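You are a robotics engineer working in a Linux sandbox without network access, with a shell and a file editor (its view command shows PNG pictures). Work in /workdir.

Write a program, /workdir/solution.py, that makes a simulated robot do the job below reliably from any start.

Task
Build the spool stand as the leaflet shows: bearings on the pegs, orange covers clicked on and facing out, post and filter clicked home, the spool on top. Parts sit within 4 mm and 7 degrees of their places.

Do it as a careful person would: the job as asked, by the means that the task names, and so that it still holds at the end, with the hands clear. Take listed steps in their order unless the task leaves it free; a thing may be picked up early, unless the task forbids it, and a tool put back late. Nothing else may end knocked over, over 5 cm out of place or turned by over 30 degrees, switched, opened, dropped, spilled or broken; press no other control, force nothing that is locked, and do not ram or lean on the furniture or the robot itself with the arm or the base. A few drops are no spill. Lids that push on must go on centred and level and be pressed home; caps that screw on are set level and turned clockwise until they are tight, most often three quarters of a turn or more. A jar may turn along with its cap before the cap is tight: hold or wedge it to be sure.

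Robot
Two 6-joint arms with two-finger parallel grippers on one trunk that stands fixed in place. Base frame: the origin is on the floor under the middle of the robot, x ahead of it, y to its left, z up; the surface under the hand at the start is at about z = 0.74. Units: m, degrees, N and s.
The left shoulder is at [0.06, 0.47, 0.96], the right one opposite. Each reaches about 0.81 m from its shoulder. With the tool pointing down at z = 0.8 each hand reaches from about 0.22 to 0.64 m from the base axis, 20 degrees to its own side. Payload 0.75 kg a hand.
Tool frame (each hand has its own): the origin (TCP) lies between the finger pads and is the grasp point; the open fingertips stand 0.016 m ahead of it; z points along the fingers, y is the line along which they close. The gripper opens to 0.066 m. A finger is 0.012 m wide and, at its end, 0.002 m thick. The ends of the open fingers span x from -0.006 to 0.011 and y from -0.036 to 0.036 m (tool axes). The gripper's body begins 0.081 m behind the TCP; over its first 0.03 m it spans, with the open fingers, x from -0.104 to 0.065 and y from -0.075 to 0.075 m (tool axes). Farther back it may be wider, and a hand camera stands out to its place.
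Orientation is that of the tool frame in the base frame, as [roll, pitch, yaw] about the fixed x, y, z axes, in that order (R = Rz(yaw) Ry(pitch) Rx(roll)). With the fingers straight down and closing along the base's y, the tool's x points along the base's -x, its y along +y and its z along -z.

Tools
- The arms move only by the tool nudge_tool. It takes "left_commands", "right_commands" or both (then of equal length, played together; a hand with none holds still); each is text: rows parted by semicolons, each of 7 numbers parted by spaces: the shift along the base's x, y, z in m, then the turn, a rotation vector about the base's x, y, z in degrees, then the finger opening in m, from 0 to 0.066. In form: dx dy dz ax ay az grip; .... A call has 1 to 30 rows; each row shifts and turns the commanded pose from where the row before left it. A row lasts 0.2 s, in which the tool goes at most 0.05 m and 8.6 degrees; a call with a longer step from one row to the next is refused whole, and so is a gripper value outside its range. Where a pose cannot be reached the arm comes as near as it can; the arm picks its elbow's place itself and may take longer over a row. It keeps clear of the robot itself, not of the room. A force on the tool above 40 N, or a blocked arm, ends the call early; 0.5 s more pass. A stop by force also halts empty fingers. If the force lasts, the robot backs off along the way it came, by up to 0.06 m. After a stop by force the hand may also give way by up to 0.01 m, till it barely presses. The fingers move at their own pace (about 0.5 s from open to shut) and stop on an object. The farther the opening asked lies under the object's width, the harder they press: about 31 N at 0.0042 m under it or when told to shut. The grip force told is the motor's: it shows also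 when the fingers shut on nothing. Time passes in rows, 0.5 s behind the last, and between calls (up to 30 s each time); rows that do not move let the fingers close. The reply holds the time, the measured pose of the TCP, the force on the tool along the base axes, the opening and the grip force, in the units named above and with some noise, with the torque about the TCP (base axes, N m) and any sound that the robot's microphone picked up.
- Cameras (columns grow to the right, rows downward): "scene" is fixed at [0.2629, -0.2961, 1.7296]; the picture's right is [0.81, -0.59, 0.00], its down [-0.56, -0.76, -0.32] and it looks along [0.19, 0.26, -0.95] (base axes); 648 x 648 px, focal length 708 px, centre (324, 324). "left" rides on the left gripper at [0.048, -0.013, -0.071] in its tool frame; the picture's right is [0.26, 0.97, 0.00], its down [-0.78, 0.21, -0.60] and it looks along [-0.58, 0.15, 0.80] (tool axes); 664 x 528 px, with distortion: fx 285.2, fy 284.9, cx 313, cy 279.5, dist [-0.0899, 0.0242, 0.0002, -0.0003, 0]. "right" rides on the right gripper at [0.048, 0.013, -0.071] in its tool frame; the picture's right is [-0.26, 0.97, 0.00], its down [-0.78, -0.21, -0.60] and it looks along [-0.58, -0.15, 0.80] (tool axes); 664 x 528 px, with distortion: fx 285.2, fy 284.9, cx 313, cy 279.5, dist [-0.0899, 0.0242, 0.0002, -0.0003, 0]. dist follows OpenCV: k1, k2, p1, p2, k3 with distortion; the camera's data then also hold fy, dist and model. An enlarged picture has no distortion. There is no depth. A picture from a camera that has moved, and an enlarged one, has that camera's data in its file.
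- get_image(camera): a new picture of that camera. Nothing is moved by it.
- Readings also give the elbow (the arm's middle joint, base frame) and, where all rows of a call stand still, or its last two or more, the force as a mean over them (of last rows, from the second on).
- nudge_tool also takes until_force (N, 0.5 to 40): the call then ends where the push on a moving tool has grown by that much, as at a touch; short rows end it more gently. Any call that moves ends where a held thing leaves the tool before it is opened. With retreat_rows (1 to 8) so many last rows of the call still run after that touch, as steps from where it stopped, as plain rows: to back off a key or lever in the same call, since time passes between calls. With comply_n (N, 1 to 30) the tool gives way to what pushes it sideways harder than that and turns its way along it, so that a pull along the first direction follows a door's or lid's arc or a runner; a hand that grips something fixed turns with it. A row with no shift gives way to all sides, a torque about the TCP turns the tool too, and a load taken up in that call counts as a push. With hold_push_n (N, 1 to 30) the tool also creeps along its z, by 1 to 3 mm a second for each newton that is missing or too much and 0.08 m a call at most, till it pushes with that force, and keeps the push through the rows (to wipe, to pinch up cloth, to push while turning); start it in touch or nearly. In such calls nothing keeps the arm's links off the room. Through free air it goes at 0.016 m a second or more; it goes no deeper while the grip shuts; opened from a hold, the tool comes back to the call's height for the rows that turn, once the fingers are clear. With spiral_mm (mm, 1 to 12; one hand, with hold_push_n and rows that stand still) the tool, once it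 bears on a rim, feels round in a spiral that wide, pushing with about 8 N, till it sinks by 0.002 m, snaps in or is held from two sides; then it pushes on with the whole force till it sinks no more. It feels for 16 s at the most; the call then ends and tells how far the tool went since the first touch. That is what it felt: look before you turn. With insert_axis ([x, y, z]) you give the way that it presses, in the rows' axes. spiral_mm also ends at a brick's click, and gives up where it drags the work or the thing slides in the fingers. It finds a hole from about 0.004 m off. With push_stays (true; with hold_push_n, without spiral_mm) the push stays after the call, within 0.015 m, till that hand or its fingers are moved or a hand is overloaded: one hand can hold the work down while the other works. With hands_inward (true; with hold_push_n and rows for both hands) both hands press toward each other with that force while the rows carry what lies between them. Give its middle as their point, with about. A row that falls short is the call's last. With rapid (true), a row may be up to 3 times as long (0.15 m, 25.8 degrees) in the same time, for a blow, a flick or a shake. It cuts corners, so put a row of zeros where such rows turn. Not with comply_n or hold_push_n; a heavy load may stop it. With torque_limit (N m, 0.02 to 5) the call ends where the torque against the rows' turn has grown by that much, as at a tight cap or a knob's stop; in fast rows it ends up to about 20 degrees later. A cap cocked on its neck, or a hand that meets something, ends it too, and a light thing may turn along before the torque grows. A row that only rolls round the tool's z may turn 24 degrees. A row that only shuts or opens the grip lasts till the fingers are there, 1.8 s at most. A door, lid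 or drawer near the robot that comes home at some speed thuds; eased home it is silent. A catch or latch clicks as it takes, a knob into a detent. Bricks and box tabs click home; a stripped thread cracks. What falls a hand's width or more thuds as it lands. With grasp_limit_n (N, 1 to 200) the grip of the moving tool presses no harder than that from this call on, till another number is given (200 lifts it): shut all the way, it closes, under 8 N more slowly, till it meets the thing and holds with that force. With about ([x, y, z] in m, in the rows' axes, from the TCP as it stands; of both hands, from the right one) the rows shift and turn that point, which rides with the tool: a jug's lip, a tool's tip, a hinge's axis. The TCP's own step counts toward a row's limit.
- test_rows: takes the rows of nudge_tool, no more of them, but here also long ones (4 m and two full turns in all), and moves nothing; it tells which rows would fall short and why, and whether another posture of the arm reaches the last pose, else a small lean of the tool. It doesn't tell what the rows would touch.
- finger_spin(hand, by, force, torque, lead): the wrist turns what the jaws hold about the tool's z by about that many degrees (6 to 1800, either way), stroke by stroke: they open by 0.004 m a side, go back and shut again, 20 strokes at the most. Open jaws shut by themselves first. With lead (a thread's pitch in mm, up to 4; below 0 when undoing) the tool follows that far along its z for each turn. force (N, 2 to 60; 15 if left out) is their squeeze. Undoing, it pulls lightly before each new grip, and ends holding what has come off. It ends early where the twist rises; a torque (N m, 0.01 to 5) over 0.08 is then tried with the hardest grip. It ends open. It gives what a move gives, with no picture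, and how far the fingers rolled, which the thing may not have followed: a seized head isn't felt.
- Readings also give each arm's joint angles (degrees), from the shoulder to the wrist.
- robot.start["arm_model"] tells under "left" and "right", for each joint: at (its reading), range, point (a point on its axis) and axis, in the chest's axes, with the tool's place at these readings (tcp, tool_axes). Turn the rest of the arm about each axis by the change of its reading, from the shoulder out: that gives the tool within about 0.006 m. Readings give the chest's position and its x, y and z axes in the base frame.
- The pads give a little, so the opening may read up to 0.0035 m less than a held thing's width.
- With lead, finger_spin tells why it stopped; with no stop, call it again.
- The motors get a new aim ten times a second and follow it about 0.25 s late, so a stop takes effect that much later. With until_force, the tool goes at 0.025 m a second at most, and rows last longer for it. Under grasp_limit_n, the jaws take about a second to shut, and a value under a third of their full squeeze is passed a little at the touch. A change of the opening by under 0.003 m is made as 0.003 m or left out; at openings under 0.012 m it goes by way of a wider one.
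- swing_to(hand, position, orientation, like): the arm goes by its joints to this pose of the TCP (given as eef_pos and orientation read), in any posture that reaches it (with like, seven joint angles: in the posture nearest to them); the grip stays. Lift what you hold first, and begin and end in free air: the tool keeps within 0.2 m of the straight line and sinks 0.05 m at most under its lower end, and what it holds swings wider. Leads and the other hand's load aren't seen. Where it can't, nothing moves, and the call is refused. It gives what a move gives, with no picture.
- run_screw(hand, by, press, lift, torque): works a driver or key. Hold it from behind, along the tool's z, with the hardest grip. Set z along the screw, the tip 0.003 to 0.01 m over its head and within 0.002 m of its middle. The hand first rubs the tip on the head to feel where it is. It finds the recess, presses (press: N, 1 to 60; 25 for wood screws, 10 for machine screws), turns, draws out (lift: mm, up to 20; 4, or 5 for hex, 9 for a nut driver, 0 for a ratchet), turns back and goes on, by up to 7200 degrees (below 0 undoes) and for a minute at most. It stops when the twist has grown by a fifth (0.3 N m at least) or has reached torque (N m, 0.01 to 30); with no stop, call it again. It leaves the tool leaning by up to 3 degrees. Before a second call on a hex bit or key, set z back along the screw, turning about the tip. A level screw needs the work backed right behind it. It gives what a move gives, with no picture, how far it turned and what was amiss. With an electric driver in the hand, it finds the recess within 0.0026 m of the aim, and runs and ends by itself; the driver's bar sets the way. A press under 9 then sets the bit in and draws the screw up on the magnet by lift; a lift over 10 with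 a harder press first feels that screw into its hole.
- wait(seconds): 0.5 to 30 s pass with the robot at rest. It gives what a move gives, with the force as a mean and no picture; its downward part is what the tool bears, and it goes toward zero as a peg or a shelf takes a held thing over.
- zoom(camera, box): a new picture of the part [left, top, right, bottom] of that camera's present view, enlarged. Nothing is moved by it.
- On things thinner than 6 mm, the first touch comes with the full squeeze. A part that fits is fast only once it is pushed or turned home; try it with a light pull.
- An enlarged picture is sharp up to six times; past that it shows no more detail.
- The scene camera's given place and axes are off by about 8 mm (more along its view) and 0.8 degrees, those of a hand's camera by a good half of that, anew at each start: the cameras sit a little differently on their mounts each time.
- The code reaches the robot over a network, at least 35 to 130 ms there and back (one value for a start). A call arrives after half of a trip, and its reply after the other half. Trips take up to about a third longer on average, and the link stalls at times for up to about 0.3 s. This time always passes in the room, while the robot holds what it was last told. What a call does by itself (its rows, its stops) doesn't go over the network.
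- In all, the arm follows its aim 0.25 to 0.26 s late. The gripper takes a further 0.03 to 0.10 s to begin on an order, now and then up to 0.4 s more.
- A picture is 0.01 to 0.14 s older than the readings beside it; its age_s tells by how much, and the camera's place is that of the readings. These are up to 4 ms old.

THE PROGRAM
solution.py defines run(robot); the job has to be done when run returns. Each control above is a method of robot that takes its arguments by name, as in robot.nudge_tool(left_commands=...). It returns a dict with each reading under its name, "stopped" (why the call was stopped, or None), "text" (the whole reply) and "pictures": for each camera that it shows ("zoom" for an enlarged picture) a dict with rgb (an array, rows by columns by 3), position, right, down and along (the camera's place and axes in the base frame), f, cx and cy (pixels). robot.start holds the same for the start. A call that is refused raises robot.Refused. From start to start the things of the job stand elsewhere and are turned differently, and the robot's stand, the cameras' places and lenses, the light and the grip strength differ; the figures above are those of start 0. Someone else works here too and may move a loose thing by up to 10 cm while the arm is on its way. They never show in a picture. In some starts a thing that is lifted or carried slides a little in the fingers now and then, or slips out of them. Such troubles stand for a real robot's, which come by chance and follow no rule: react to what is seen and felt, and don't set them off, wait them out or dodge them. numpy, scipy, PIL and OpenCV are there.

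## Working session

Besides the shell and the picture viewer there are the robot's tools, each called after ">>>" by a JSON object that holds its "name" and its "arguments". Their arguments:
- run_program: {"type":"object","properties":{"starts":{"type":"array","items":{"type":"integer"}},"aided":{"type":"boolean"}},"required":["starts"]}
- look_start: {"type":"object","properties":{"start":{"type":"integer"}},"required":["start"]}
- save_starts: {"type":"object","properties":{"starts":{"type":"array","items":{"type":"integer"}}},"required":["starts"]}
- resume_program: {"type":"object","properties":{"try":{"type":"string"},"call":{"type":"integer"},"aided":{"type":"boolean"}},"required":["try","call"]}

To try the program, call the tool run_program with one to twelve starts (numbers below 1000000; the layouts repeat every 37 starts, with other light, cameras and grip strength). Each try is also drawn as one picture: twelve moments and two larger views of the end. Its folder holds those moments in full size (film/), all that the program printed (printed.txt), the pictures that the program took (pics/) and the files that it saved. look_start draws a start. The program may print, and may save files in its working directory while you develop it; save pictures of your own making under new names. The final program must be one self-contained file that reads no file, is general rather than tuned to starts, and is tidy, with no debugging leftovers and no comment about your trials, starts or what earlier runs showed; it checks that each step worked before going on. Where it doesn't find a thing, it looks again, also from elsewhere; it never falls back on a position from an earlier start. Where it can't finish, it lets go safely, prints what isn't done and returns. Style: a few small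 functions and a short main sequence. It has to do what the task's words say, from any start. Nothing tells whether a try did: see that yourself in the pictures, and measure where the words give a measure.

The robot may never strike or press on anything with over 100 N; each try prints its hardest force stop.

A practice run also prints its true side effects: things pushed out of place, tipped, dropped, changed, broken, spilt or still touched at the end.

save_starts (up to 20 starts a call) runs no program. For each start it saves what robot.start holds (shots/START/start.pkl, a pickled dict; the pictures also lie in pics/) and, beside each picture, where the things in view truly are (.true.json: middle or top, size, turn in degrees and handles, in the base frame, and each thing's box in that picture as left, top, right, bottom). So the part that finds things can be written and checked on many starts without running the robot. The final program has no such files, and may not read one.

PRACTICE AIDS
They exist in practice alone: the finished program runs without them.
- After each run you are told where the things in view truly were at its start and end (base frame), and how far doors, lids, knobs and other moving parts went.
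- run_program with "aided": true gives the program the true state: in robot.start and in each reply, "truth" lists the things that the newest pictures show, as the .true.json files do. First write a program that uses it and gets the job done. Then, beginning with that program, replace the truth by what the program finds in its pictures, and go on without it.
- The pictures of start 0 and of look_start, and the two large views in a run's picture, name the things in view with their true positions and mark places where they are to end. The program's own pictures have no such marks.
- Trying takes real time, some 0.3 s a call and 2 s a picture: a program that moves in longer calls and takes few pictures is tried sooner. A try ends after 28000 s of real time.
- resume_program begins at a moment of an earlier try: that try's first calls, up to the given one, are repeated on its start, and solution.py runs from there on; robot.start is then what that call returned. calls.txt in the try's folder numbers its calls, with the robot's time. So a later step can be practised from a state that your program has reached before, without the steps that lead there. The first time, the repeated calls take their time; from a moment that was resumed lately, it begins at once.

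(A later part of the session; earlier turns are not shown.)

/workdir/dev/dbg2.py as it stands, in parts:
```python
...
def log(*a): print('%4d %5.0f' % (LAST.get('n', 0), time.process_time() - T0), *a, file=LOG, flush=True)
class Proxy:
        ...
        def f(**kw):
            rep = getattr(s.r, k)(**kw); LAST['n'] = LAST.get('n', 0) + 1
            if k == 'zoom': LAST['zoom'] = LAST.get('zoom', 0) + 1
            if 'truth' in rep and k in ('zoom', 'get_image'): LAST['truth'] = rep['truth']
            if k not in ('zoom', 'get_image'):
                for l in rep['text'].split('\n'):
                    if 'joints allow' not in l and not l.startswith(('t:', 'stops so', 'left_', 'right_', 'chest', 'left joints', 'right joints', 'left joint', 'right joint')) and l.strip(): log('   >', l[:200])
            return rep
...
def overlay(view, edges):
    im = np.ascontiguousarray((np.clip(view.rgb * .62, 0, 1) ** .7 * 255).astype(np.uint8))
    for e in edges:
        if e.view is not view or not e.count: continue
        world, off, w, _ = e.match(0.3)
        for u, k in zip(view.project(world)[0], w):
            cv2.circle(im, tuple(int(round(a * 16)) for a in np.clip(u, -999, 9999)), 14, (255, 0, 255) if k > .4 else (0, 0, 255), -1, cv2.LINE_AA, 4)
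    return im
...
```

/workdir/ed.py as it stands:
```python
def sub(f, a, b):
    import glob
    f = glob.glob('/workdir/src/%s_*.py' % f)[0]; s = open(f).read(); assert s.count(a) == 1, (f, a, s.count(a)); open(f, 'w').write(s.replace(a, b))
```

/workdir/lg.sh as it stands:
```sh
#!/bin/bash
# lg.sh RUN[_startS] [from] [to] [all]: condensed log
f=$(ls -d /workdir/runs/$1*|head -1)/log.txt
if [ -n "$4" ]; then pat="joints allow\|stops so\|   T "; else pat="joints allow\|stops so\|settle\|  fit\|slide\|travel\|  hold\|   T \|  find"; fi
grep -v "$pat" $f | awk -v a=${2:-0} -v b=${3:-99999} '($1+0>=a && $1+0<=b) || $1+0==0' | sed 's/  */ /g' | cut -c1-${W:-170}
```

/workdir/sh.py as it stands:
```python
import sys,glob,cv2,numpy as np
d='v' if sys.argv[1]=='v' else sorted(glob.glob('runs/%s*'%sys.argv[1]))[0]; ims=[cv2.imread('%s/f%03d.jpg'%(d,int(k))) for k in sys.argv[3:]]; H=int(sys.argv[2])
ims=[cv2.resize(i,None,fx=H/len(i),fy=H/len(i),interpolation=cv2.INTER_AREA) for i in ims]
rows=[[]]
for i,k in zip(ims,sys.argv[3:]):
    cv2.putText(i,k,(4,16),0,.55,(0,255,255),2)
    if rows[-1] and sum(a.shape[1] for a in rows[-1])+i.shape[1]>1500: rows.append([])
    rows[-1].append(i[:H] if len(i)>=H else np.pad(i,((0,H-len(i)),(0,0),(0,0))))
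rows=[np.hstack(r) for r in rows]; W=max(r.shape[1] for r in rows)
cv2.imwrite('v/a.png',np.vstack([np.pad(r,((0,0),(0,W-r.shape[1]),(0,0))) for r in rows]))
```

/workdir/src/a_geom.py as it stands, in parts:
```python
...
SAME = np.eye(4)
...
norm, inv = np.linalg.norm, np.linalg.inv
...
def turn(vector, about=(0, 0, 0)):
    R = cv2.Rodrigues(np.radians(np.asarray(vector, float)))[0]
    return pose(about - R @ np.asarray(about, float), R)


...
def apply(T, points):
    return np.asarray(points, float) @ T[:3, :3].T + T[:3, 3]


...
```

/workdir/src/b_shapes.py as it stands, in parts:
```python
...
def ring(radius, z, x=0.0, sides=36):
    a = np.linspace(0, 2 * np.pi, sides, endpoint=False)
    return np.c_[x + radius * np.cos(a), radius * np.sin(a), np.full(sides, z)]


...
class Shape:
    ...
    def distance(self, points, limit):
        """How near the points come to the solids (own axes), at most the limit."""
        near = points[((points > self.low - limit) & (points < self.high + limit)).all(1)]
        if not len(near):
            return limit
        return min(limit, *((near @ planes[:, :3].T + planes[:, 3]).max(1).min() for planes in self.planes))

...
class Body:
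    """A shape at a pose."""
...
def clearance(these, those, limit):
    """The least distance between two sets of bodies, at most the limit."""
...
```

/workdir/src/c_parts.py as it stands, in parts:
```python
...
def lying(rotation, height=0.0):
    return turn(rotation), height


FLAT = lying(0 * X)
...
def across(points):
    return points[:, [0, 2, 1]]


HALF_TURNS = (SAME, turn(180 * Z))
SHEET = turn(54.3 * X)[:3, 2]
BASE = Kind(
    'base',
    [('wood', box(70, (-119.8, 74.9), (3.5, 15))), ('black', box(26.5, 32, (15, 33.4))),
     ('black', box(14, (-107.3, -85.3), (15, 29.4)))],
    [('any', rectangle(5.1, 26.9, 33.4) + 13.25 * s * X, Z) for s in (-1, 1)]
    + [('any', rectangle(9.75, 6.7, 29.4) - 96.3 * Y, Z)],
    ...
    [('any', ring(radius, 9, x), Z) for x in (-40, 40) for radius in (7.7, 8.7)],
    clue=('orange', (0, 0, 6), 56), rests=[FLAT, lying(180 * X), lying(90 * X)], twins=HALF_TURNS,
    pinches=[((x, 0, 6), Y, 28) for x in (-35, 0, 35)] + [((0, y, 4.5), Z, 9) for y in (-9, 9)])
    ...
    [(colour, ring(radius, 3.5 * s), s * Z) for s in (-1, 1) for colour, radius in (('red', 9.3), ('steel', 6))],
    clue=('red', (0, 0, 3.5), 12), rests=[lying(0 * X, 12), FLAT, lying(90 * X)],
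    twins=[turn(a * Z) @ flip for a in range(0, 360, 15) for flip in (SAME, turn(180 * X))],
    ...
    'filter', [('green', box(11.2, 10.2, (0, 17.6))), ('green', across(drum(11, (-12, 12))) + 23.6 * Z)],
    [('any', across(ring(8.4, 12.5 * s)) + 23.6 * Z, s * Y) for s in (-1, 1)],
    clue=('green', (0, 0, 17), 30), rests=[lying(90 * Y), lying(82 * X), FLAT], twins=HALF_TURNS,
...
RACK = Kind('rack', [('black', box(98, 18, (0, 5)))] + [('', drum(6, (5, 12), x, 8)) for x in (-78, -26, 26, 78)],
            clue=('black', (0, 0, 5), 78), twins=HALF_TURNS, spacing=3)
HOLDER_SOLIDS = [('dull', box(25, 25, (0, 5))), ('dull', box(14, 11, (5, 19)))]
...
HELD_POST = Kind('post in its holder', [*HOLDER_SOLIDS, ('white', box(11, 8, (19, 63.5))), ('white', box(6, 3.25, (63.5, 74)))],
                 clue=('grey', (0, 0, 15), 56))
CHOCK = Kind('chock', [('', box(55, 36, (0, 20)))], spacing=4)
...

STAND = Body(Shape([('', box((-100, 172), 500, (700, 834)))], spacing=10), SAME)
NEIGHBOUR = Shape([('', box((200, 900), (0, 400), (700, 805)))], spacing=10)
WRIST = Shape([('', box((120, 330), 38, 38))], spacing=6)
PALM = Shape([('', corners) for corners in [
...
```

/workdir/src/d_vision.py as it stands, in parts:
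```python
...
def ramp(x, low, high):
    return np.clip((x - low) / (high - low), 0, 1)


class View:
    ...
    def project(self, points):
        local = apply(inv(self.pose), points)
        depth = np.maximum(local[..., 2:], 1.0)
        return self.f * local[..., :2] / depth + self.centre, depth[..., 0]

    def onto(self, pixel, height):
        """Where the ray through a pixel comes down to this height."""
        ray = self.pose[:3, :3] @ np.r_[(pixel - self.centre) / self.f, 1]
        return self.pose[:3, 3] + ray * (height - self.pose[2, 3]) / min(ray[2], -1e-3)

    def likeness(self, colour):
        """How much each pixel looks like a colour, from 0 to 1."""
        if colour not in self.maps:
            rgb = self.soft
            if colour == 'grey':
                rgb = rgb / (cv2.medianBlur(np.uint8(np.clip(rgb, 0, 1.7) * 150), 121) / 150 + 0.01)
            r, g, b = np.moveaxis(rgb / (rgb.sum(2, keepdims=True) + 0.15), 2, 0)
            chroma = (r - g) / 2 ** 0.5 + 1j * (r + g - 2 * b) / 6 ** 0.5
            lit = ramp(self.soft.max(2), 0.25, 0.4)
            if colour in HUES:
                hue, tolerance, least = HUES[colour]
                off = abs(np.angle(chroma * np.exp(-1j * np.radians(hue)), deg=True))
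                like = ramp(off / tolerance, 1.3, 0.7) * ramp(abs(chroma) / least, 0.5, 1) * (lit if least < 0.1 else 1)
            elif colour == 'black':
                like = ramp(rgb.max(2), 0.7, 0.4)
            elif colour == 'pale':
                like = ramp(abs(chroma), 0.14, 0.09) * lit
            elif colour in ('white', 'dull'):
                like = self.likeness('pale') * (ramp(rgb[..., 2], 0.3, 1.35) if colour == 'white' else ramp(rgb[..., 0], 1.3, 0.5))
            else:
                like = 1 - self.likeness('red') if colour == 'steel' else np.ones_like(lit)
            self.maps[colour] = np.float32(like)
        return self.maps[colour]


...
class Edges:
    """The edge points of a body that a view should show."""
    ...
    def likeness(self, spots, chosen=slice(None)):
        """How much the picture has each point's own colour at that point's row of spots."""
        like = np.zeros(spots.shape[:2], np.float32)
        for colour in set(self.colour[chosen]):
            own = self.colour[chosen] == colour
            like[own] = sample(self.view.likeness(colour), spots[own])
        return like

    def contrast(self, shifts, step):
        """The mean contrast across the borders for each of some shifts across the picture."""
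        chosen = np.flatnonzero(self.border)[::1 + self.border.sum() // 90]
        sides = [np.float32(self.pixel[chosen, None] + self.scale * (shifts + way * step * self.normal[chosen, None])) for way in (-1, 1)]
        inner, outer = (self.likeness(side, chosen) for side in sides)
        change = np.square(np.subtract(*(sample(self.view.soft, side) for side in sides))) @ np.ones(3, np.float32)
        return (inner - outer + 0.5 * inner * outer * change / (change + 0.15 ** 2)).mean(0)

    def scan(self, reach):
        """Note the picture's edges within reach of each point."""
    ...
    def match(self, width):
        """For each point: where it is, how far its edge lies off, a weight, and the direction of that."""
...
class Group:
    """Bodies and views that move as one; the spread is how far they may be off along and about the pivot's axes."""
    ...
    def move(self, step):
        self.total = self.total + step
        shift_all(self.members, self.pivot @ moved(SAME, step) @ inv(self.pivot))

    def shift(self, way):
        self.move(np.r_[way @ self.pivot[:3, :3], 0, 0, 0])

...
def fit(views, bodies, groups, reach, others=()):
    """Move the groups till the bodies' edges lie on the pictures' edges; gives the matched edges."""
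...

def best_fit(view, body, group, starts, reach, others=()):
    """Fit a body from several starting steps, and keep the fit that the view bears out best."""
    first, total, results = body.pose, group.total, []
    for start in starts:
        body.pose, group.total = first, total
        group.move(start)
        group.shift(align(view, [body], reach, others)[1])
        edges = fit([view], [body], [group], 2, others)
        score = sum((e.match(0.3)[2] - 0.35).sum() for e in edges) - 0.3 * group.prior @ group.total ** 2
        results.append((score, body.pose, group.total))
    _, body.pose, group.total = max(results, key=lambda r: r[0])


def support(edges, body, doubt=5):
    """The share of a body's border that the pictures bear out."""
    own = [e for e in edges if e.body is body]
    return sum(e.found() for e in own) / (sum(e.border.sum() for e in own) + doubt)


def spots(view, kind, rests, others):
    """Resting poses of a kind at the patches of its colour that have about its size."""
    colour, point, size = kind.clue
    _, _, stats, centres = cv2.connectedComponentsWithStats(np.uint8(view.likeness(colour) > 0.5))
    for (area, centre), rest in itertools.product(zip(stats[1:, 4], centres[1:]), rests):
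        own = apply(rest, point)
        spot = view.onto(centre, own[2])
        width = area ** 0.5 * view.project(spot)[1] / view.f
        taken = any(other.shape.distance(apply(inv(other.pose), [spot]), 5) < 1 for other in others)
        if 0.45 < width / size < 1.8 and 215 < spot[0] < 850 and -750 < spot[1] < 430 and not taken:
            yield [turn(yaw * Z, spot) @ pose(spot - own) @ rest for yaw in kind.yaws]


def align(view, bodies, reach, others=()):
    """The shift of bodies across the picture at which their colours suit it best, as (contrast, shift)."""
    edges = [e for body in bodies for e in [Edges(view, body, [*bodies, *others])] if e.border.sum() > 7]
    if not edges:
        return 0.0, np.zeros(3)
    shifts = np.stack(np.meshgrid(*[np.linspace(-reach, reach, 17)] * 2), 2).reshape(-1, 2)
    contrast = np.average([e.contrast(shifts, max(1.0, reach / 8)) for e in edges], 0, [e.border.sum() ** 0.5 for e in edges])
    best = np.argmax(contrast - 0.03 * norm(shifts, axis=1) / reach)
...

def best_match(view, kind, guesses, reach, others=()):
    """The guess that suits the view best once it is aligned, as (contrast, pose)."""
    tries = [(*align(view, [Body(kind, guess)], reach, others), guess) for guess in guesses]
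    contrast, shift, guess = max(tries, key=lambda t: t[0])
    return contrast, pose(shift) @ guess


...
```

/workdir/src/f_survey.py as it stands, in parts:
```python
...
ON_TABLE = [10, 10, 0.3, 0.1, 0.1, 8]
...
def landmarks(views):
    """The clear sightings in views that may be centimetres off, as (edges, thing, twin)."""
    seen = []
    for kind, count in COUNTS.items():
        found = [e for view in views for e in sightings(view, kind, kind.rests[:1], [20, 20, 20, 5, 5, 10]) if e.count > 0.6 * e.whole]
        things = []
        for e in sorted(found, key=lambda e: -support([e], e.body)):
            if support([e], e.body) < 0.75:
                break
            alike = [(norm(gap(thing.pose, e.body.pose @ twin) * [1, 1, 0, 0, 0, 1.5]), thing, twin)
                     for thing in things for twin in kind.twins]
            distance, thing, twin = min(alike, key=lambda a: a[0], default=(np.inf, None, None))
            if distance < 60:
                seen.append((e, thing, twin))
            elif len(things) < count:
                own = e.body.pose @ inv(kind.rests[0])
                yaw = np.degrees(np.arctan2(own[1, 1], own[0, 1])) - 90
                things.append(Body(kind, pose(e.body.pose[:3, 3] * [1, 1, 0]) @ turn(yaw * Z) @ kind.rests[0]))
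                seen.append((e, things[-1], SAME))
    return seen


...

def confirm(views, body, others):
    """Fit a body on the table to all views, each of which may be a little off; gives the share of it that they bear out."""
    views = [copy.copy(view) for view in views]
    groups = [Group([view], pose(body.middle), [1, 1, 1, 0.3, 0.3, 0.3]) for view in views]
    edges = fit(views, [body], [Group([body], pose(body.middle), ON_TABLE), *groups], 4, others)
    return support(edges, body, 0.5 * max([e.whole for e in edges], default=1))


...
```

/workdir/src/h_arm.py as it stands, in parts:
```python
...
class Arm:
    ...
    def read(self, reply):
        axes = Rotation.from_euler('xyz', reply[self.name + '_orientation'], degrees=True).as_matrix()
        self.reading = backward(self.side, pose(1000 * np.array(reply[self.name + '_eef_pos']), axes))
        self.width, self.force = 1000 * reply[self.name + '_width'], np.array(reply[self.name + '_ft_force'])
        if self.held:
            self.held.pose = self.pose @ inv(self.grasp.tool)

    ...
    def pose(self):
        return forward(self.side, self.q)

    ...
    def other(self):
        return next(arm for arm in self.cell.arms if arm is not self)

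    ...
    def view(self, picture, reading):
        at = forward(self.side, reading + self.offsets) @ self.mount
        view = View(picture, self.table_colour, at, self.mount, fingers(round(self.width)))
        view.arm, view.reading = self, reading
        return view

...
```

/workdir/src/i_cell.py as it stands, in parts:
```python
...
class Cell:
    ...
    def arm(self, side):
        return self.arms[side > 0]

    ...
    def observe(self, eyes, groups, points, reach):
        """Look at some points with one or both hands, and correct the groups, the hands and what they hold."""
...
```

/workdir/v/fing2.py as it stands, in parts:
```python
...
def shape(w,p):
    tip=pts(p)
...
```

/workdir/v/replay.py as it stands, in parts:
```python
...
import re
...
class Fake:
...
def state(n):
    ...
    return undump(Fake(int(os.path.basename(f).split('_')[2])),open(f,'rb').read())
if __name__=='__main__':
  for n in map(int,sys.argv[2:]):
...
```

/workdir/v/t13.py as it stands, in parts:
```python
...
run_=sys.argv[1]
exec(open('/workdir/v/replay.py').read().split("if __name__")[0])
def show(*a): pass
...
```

View /workdir/v/b.png

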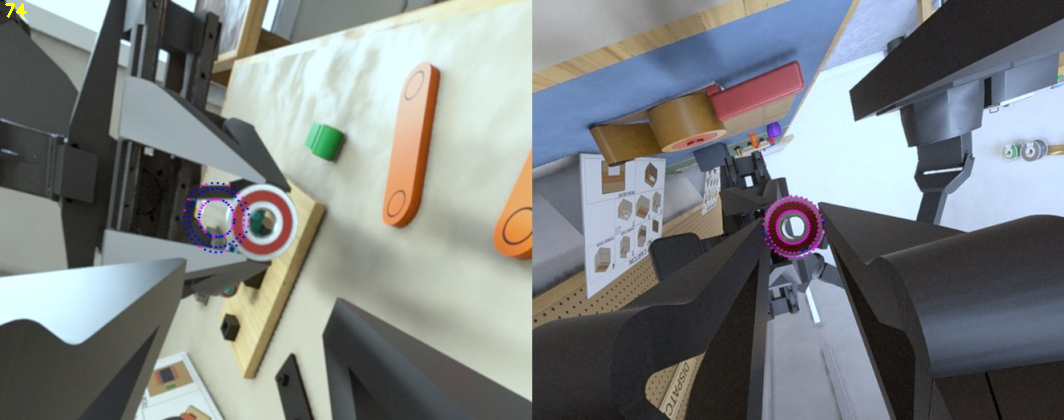

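View /workdir/v/a.png

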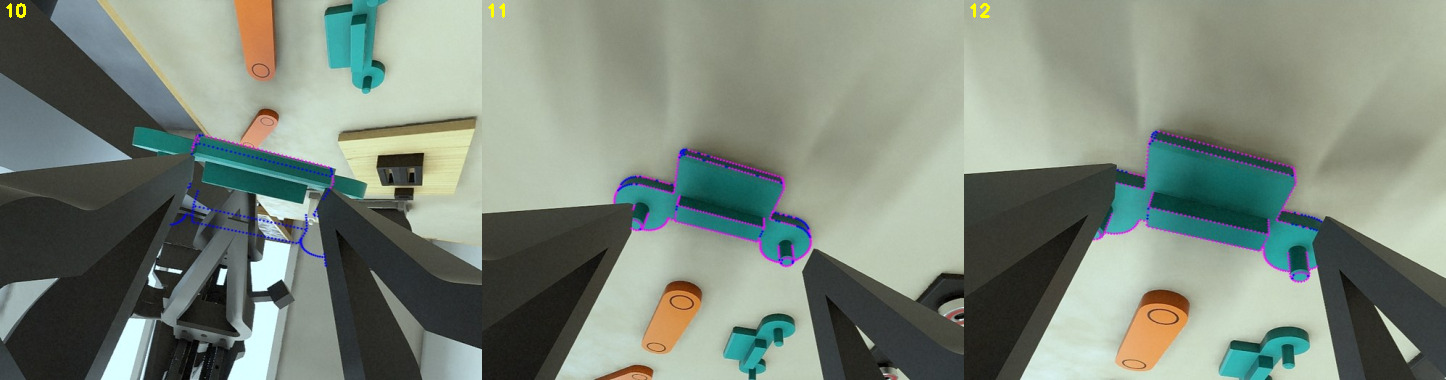

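```bash
cd /workdir && cat > v/t21.py <<'EOF'
import sys
args=sys.argv[2:]; sys.argv=sys.argv[:2]
exec(open('/workdir/v/replay.py').read().replace("__name__=='__main__'", 'False'))
_al=align; ims=[]
def align(view,bodies,reach,others=()):
    r=_al(view,bodies,reach,others)
    if sys._getframe(1).f_code.co_name=='observe':
        es=[Edges(view,b,[*bodies,*others]) for b in bodies]
        log('align',view.arm.name,reach,'%.2f'%r[0],r[1],[(e.count,e.whole,e.border.sum()) for e in es])
        if bodies:
            im=overlay(view,[e.scan(2) for e in es if e.count]); ims.append(np.hstack([im,cv2.cvtColor(np.uint8(255*view.likeness('red')),cv2.COLOR_GRAY2BGR)]))
    return r
cell,a=state(int(args[0])); cell.observe(*a)
cv2.imwrite('/workdir/v/a.png',np.vstack(ims[:2])[...,::-1])
EOF
export OMP_NUM_THREADS=1 OPENBLAS_NUM_THREADS=1; python3 v/t21.py 040_start5 150;python3 v/t21.py 040_start16 74
```

```text
   0     0 align left 18 0.30 [-10.6  -6.8 -12.9] [(120, 125, np.int64(113))]
   0     0 align left 8 0.24 [-3.8 -0.3  3.3] [(123, 129, np.int64(112))]
   0     0 align right 18 0.00 [0. 0. 0.] []
   0     0 align right 8 0.00 [0. 0. 0.] []
   0     1   fit f150  bea 0.56 L[-6.4 3.6 -4.6 -0.6 -1.1 0. ] R[ 5.5 -6.7 -0.7 0.4 0.3 -0.1]
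   0     0 align left 18 0.32 [ 2.3 -5.  12.5] [(118, 118, np.int64(118))]
   0     0 align left 8 0.27 [-1.4 -1.3  1.2] [(108, 108, np.int64(108))]
   0     0 align right 18 0.00 [0. 0. 0.] []
   0     0 align right 8 0.00 [0. 0. 0.] []
   0     1   fit f074  bea 0.63 bea[ 0.5 -0.1 -0. -0.  1.6 0. ] L[ 1.6 6.5 -7.4 -1.3 0.4 0.1] R[-2.1 0.4 -9.8 -0. -0. -0. ]
```

View /workdir/v/a.png

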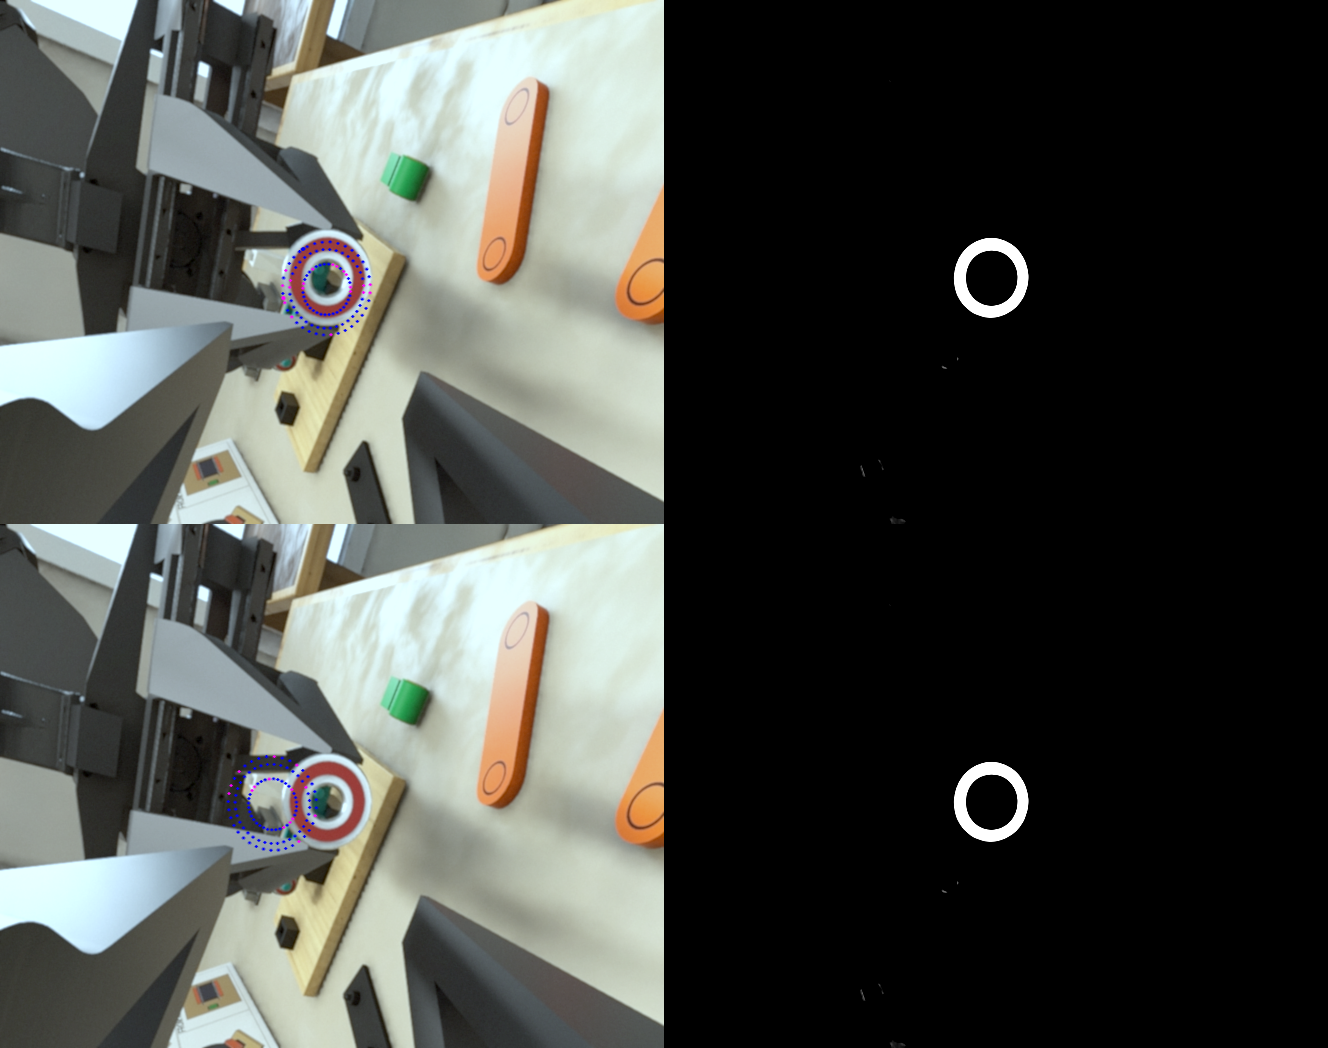

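```bash
cd /workdir && cp -r src old/src_f && python3 sh.py 040_start12 400 92 95 96 100
```

```text
(no output)
```

View /workdir/v/a.png

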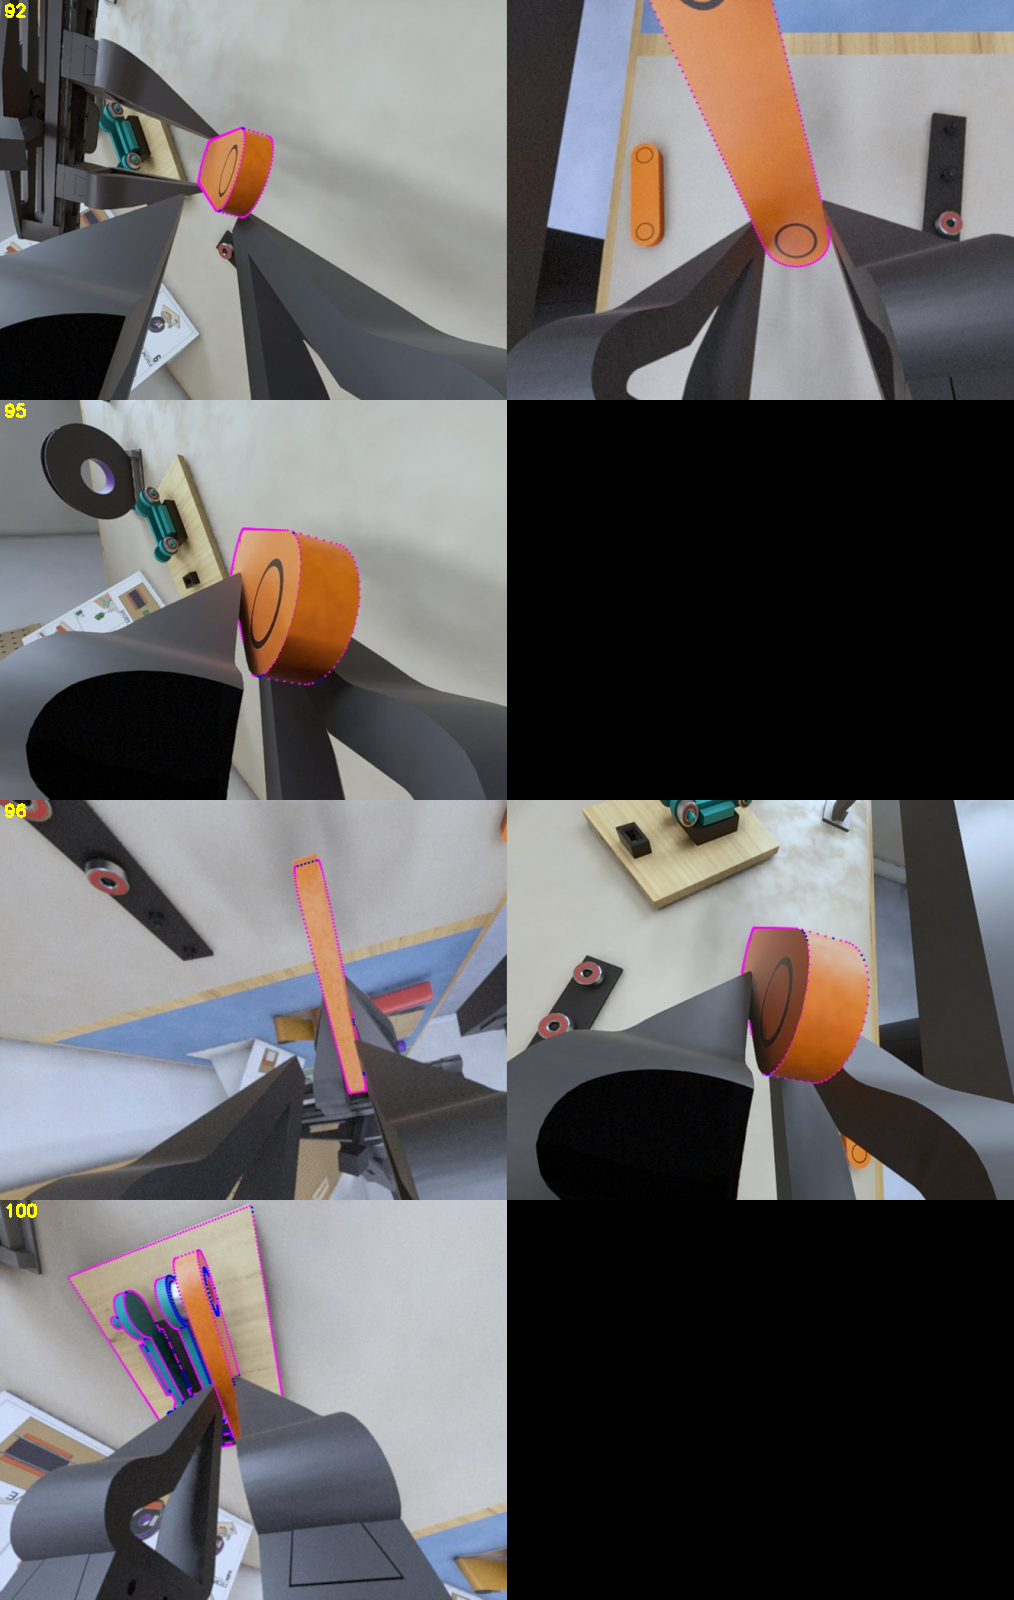

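```bash
cd /workdir && python3 - <<'EOF'
import numpy as np
np.set_printoptions(suppress=True,precision=2,linewidth=200)
M=np.loadtxt('runs/040_start3/moves.txt')
import subprocess
calls=[l for l in open('runs/040_start3/calls.txt')]
idx=[i for i,m in enumerate(M) if m[0]==1 and abs(m[2]-10)<4 and m[3]>50 and i<110]
for i in idx: m=M[i]; print(i,'aim',m[8:14],'got',m[14:20],'F',m[20:])
EOF
grep -h "settle.*False" runs/040*/log.txt | wc -l; grep -h "settle.*True" runs/040*/log.txt | wc -l; grep -h -B1 "grip [a-z]* 0 " runs/040*/log.txt runs/035*/log.txt | grep settle | sed 's/.*miss \[//; s/\].*//' | awk '{z=$3; h[int(z*2+10.5)]++} END{for(i=0;i<21;i++) printf "%.1f:%d ",(i-10)/2,h[i]; print ""}'
```

```text
59 aim [ 10.93  52.29  60.    17.8   60.27 -71.47] got [ 10.74  53.04  59.95  17.61  60.38 -71.33] F [3.  0.3 4.2]
60 aim [ 11.48  55.13  57.91  18.24  58.69 -71.51] got [ 11.25  55.78  58.76  17.59  59.07 -71.33] F [-16.5  -2.8   4.1]
61 aim [ 11.25  54.18  58.4   18.39  59.07 -71.33] got [ 11.24  55.84  58.65  17.69  59.08 -70.99] F [ 3.6  1.2 -1.7]
62 aim [ 11.24  54.23  58.28  18.39  59.08 -71.57] got [ 11.27  55.86  58.62  18.3   59.07 -71.19] F [-10.   -2.2   0.3]
63 aim [ 11.27  54.26  58.25  18.01  59.07 -71.55] got [ 11.27  55.84  58.19  17.94  59.44 -71.07] F [-13.5  -2.5   1.2]
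64 aim [ 11.27  55.35  57.83  18.03  59.44 -71.07] got [ 11.29  56.37  58.12  17.98  59.51 -71.1 ] F [-15.3  -3.1   3.2]
65 aim [ 11.29  53.78  57.74  18.07  59.5  -71.1 ] got [ 11.29  56.37  57.45  17.76  59.89 -70.9 ] F [-2.   0.1 -4.6]
66 aim [ 11.29  54.76  57.09  17.85  60.55 -70.9 ] got [ 11.26  56.3   57.34  17.72  60.64 -70.67] F [-12.7  -3.4  -1.2]
67 aim [ 11.29  54.76  57.09  17.85  60.66 -70.9 ] got [ 11.22  56.18  56.9   17.8   61.   -70.51] F [-14.6  -3.5   1.4]
71 aim [ 11.29  54.76  57.09  17.85  60.66 -70.9 ] got [ 11.22  56.18  56.9   17.8   61.   -70.51] F [-15.1  -2.7   1.3]
72 aim [ 11.29  54.76  57.09  17.85  60.66 -70.9 ] got [ 11.27  56.22  56.82  17.65  60.99 -70.47] F [-0.7 -0.7  0.9]
73 aim [ 10.05  48.62  58.43  17.22  64.97 -70.38] got [ 10.21  51.4   57.8   17.27  64.95 -70.38] F [19.9  3.4 -5.7]
75 aim [ 17.59 -24.86 117.84   1.29  83.62  16.43] got [ 17.66 -23.39 117.54   1.22  83.29  16.61] F [8.9 1.4 2.2]
87 aim [ 11.36  51.2   62.2   18.01  58.99 -70.91] got [ 11.26  52.09  61.78  17.81  59.63 -70.68] F [4.  0.  3.4]
88 aim [ 11.86  54.19  59.8   18.27  57.62 -70.92] got [ 11.87  54.81  60.69  17.76  57.82 -70.59] F [-15.8  -3.1   4.4]
89 aim [ 11.87  53.22  60.32  17.36  57.81 -70.23] got [ 11.85  54.8   60.63  17.61  57.86 -70.61] F [-2.4 -1.  -0.5]
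90 aim [ 11.85  53.21  60.26  17.36  57.85 -70.23] got [ 11.87  54.69  60.8   17.36  57.77 -70.19] F [-1.7 -0.6 -1.5]
91 aim [ 11.87  53.1   60.44  17.45  57.77 -70.4 ] got [ 11.87  54.69  60.8   17.36  57.77 -70.19] F [-2.3  0.  -0.8]
92 aim [ 11.87  53.1   60.44  17.45  57.77 -70.39] got [ 11.87  54.69  60.8   17.36  57.77 -70.19] F [-1.5 -0.1  0. ]
93 aim [ 11.87  53.1   60.44  17.45  57.77 -70.39] got [ 11.87  54.69  60.8   17.36  57.77 -70.19] F [-2.2  0.1  0.3]
94 aim [ 11.87  53.1   60.44  17.45  57.77 -70.39] got [ 11.87  54.69  60.8   17.36  57.77 -70.19] F [-2.   0.  -0.5]
95 aim [ 11.87  53.1   60.44  17.45  57.77 -70.36] got [ 11.89  54.67  60.83  17.35  57.74 -70.07] F [2.6 0.4 0.5]
96 aim [ 11.89  50.27  59.95  16.97  59.96 -69.33] got [ 11.86  53.12  60.22  16.73  60.13 -69.33] F [-0.2  0.4 -6.8]
97 aim [ 11.86  47.63  58.5   16.17  64.25 -68.12] got [ 11.88  50.29  59.26  16.2   63.86 -68.11] F [ 0.7  0.8 -6.4]
98 aim [ 41.25  36.38  93.94 100.92  43.83 -23.61] got [ 41.52  36.65  94.3  101.12  43.44 -23.94] F [1.2 2.4 4.2]
635
669
-5.0:0 -4.5:1 -4.0:0 -3.5:0 -3.0:0 -2.5:2 -2.0:1 -1.5:9 -1.0:36 -0.5:89 0.0:137 0.5:145 1.0:59 1.5:10 2.0:3 2.5:2 3.0:1 3.5:0 4.0:0 4.5:0 5.0:0 
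```

```bash
cd /workdir && python3 sh.py 040_start3 480 24 25 187; W=180 ./lg.sh 040_start3 140 160 all | grep -v travel | head -20
```

```text
 141 125 offsets [-2.1 -0.2 -0.4 5.7 0.3 0.7] [ 0.2 -0.3 0.1 -2.4 0.1 1.5]
 141 128 SURVEY base[ 438. -300. 759.] choc[ 495. -529. 750.] spoo[ 495. -529. 817.] leaf[ 833. -225. 872.] rack[ 489. -109. 746.] fram[ 626. -307. 750.] cove[645. -61. 744.] cove[
 141 133 route frame 9.0 1 at [ 0.4 -16. 20.9] z [-0.3 0. -1. ] y [ 0. -1. 0.] w 36 tw 0 => at [ 0. -30.6 -6.2] z [0. 0.7 0.7] y [1. 0. 0.] w 50 tw 0
 143 133 fit f026 fra 0.87 fra[-3.5 -0.1 0. -0. -0.1 0.1] R[-0.1 -2.3 2.4 -0.5 0.2 0.2]
 144 133 slide right [ 614.8 -311.5 782.1] miss [-0.1 0.9 0.7 0.1 0.2 0. ] F [4. 0. 3.4]
 144 133 settle right True miss [-0.1 0.9 0.7 0.1 0.2 0. ] F [4. 0. 3.4]
 145 134 fit f027 fra 0.82
 146 134 slide right [ 617. -305.9 760.8] miss [-0.6 0.8 0.9 -0.2 -0. 0.1] F [-15.8 -3.1 4.4]
 149 134 settle right False miss [-0.5 -0.4 1.2 -0.5 -0.1 -0.2] F [-2.3 0. -0.8]
 150 134 fit f028 fra 0.82
 153 134 settle right False miss [-0. -0.4 1.3 -0.5 0. -0.1] F [-2. 0. -0.5]
 154 134 grip right 0 34.7 F [2.6 0.4 0.5]
 155 134 slide right [ 616.5 -306.1 782.2] miss [ 0.3 -1.1 -2.4 -0.3 0.3 0.1] F [-0.2 0.4 -6.8]
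 156 134 slide right [ 616.8 -307.1 814.8] miss [ 0.1 0.1 -2.9 -0.1 0.1 -0.1] F [ 0.7 0.8 -6.4]
 157 134 fit f029 fra 0.85 fra[-0.4 -0. 1.3 -0.1 -0.5 -0.1]
 157 134 hold right at [ 1. -16.1 22.1] z [-0.2 0. -1. ] y [-0. -1. -0.] w 36 tw 0
 157 135 route frame 6.5 1 at [ 1. -16.1 22.1] z [-0.2 0. -1. ] y [-0. -1. -0.] w 36 tw 0 => at [ 0. -30.6 -6.2] z [0. 0.7 0.7] y [1. 0. 0.] w 50 tw 0
```

View /workdir/v/a.png

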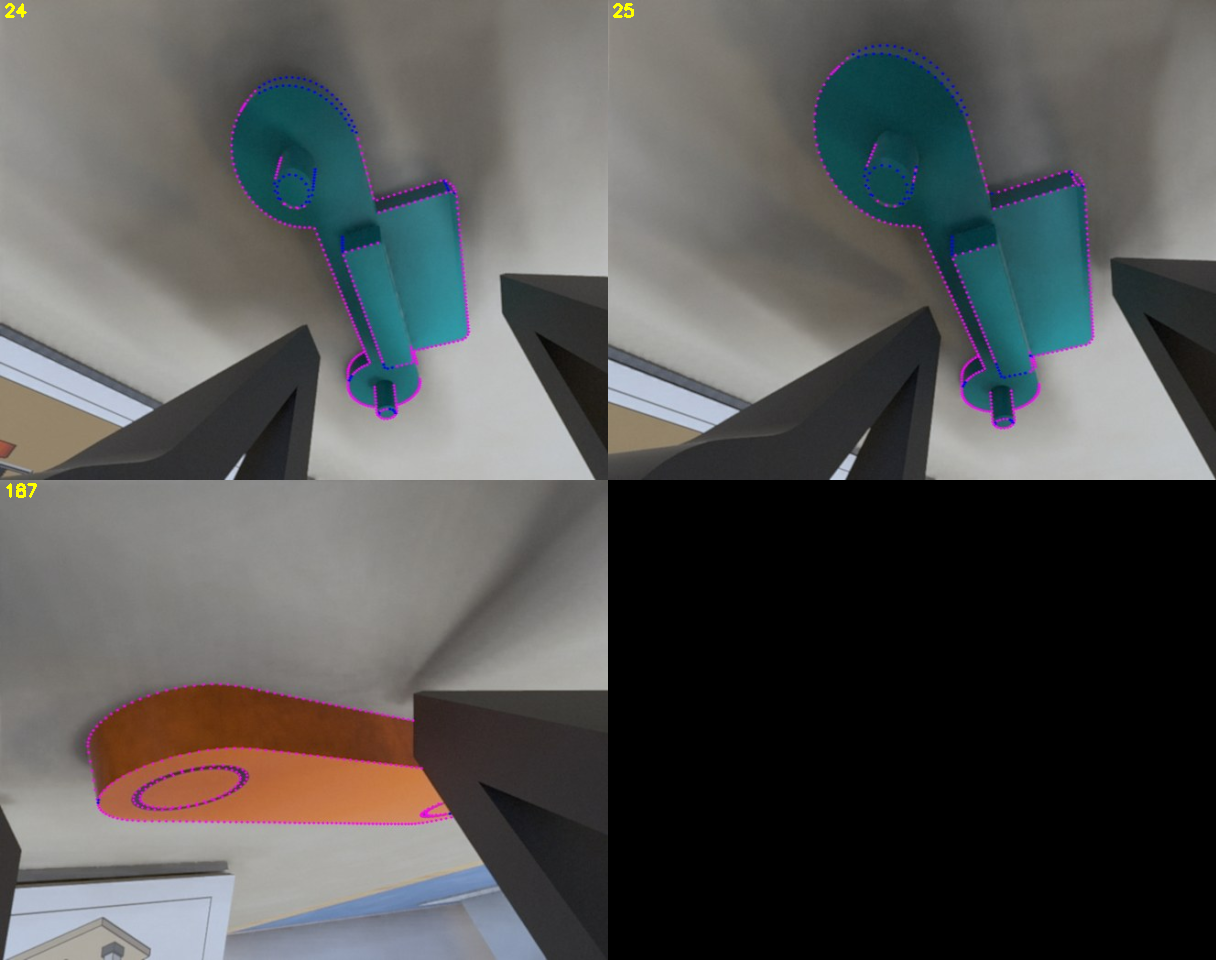

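```bash
cd /workdir && cat ed.py && python3 - <<'EOF'
from ed import sub
# --- vision
sub('d', """                like = self.likeness('pale') * (ramp(rgb[..., 2], 0.3, 1.35) if colour == 'white' else ramp(rgb[..., 0], 1.3, 0.5))""",
"""                like = self.likeness('pale') * (ramp(rgb[..., 2], -0.3, 1.35) if colour == 'white' else ramp(rgb[..., 0], 1.3, 0.5))""")
sub('d', """        return (inner - outer + 0.5 * inner * outer * change / (change + 0.15 ** 2)).mean(0)""",
"""        least = np.where(self.colour[chosen, None] == 'steel', 0, -1)
        return (np.maximum(inner - outer, least) + 0.5 * inner * outer * change / (change + 0.15 ** 2)).mean(0)""")
s = open('src/d_vision.py').read()
a = s.index('def best_fit('); b = s.index('def align(')
s = s[:a] + '''def support(edges, body, doubt=5):
    """The share of a body's border that the pictures bear out."""
    own = [e for e in edges if e.body is body]
    return sum(e.found() for e in own) / (sum(e.border.sum() for e in own) + doubt)


def merit(edges):
    """A score by which to choose between fits: it gains with each edge point that is found and loses with each other."""
    return sum((e.match(0.3)[2] - 0.35).sum() for e in edges)


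def best_fit(views, body, group, starts, others):
    """Fit a body from one starting step after another till the views bear it out well, and keep the best fit."""
    first, results = body.pose, []
    for start in starts:
        body.pose, group.total = first, np.zeros(6)
        group.move(start)
        group.shift(align(views[0], [body], 4, others)[1])
        edges = fit(views, [body], [group], 2, others)
        results.append((merit(edges) - 3 * (group.prior @ group.total ** 2) ** 0.5, support(edges, body), body.pose, group.total))
        _, share, body.pose, group.total = max(results, key=lambda r: r[0])
        if share > 0.8 - 0.02 * len(results):
            return


''' + s[b:]
a = s.index('def best_match(')
s = s[:a] + '''def ground(spot, known):
    """How far over the table the base or the rack would hold a thing at this spot."""
    for body in known:
        own = apply(inv(body.pose), spot)
        if body.shape in SHELVES and ((body.shape.low < own) & (own < body.shape.high))[:2].all():
            return SHELVES[body.shape]
    return 0


def resting(view, kind, rests, pixel, point, known):
    """For each way of lying, the poses at all headings at which a point of a thing shows at a pixel."""
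    for rest, height in itertools.product(rests, (0, *SHELVES.values())):
        own = apply(rest, point)
        spot = view.onto(pixel, own[2] + height)
        if ground(spot, known) == height:
            yield [turn(yaw * Z, spot) @ pose(spot - own) @ rest for yaw in kind.yaws]


def patches(view, kind, rests, known):
    """The resting poses of a kind at the patches of its colour that have about its size."""
    colour, point, size = kind.clue
    _, _, stats, centres = cv2.connectedComponentsWithStats(np.uint8(view.likeness(colour) > 0.5))
    for area, centre in zip(stats[1:, 4], centres[1:]):
        for guesses in resting(view, kind, rests, centre, point, known) if area > 12 else []:
            spot = apply(guesses[0], point)
            width = area ** 0.5 * view.project(spot)[1] / view.f
            taken = any(other.shape.distance(apply(inv(other.pose), [spot]), 5) < 1 for other in known)
            if 0.45 < width / size < 1.8 and 200 < spot[0] < 850 and -780 < spot[1] < 430 and not taken:
                yield guesses


def sightings(view, kind, places, spread, known=(), count=1):
    """The matched edges of a thing for the headings at which it suits each of some places best."""
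    reach = np.clip(0.5 * kind.radius, 8, kind.clue[2])
    for guesses in places:
        contrast, shifts = zip(*(align(view, [Body(kind, guess)], reach, known) for guess in guesses))
        peaks = np.flatnonzero(contrast >= np.maximum(0.1, np.maximum(np.roll(contrast, 1), np.roll(contrast, -1))))
        for k in sorted(peaks, key=lambda k: -contrast[k])[:count]:
            middle = apply(guesses[k], kind.middle)
            body = Body(kind, pose(view.onto(view.project(middle + shifts[k])[0], middle[2]) - middle) @ guesses[k])
            yield from fit([view], [body], [Group([body], pose(body.middle), spread)], max(3, kind.radius / 7), known)
'''
open('src/d_vision.py', 'w').write(s)

sub('f', """        found = [e for view in views for e in sightings(view, kind, kind.rests[:1], [20, 20, 20, 5, 5, 10]) if e.count > 0.6 * e.whole]""",
"""        found = [e for view in views for e in sightings(view, kind, patches(view, kind, kind.rests[:1], []), [20, 20, 20, 5, 5, 10])
                 if e.count > 0.6 * e.whole]""")
s = open('src/f_survey.py').read()
s = s[:s.index('def confirm(')] + '''def fit_all(views, body, others):
    """Fit a body on the table to all views, each of which may be a little off; gives the matched edges."""
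    views = [copy.copy(view) for view in views]
    groups = [Group([view], pose(body.middle), [1, 1, 1, 0.3, 0.3, 0.3]) for view in views]
    return fit(views, [body], [Group([body], pose(body.middle), ON_TABLE), *groups], 4, others)


def confirm(views, body, others):
    """Fit a body on the table, and give the share of it that the views bear out."""
    edges = fit_all(views, body, others)
    return support(edges, body, 0.5 * max([e.whole for e in edges], default=1))


def plausible(edges, known):
    """Whether enough of a sighted thing is in view, and it isn't inside a known one."""
    return edges.count > 0.4 * edges.whole and clearance([edges.body], known, 0) > -2 - edges.body.shape.radius / 15


def find(views, kind, rests, known):
    """The things of a kind that the views show, as (support, body), best first."""
    found = [(confirm(views, e.body, known), e.body) for view in views
             for e in sightings(view, kind, patches(view, kind, rests, known), ON_TABLE, known)
             if support([e], e.body) > 0.25 and plausible(e, known)]
    best = []
    for share, body in sorted(found, key=lambda f: -f[0]):
        if all(norm((body.middle - other.middle)[:2]) > 15 for _, other in best):
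            best.append((share, body))
    return best


def recognise(close, views, body, known):
    """From an enlarged view of something that was found, and the others: how it lies, as (support, body)."""
    kind = body.shape
    places = resting(close, kind, kind.rests, close.project(body.middle)[0], kind.middle, known)
    seen = [e for e in sightings(close, kind, places, ON_TABLE, known, 3) if plausible(e, known)]
    fits = [fit_all([close, *views], e.body, known) for e in sorted(seen, key=lambda e: -merit([e]))[:3]]
    best = max(filter(None, fits), key=merit, default=None)
    return (support(best[:1], best[0].body), best[0].body) if best else (0.0, body)
'''
open('src/f_survey.py', 'w').write(s)

# --- parts
sub('c', """rests=[lying(0 * X, 12), FLAT, lying(90 * X)],""", """rests=[FLAT, lying(90 * X)], yaws=range(0, 180, 20),""")
sub('c', """rests=[FLAT, lying(180 * X), lying(90 * X)], twins=HALF_TURNS,""", """rests=[FLAT, lying(180 * X), lying(90 * X)], twins=HALF_TURNS, yaws=HALF_ROUND,""")
sub('c', """HALF_TURNS = (SAME, turn(180 * Z))""", """HALF_TURNS, HALF_ROUND = (SAME, turn(180 * Z)), range(0, 180, 10)""")
sub('c', """twins=HALF_TURNS, spacing=3)""", """yaws=HALF_ROUND, twins=HALF_TURNS, spacing=3)""")
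sub('c', """                 clue=('grey', (0, 0, 15), 56))""", """                 clue=('grey', (0, 0, 15), 56), yaws=HALF_ROUND)""")
sub('c', """    [('any', across(ring(8.4, 12.5 * s))""", """    [('wood', across(ring(8.4, 12.5 * s))""")
sub('c', """

STAND = Body(""", """
SHELVES = {BASE: 15, RACK: 12}
STAND = Body(""")
EOF
grep -n "SHELVES = " -B3 -A2 src/c_parts.py
```

```text
def sub(f, a, b):
    import glob
    f = glob.glob('/workdir/src/%s_*.py' % f)[0]; s = open(f).read(); assert s.count(a) == 1, (f, a, s.count(a)); open(f, 'w').write(s.replace(a, b))
94-     ('black', on_sheet(ring(23, 0) + [-19, 66, 0]), SHEET), ('black', on_sheet(ring(16, 0) + [-147, 59, 0]), SHEET)],
95-    clue=('purple', on_sheet([-24, 68, 0]), 18), yaws=range(-130, -46, 4), spacing=8)
96-
97:SHELVES = {BASE: 15, RACK: 12}
98-STAND = Body(Shape([('', box((-100, 172), 500, (700, 834)))], spacing=10), SAME)
99-NEIGHBOUR = Shape([('', box((200, 900), (0, 400), (700, 805)))], spacing=10)
```

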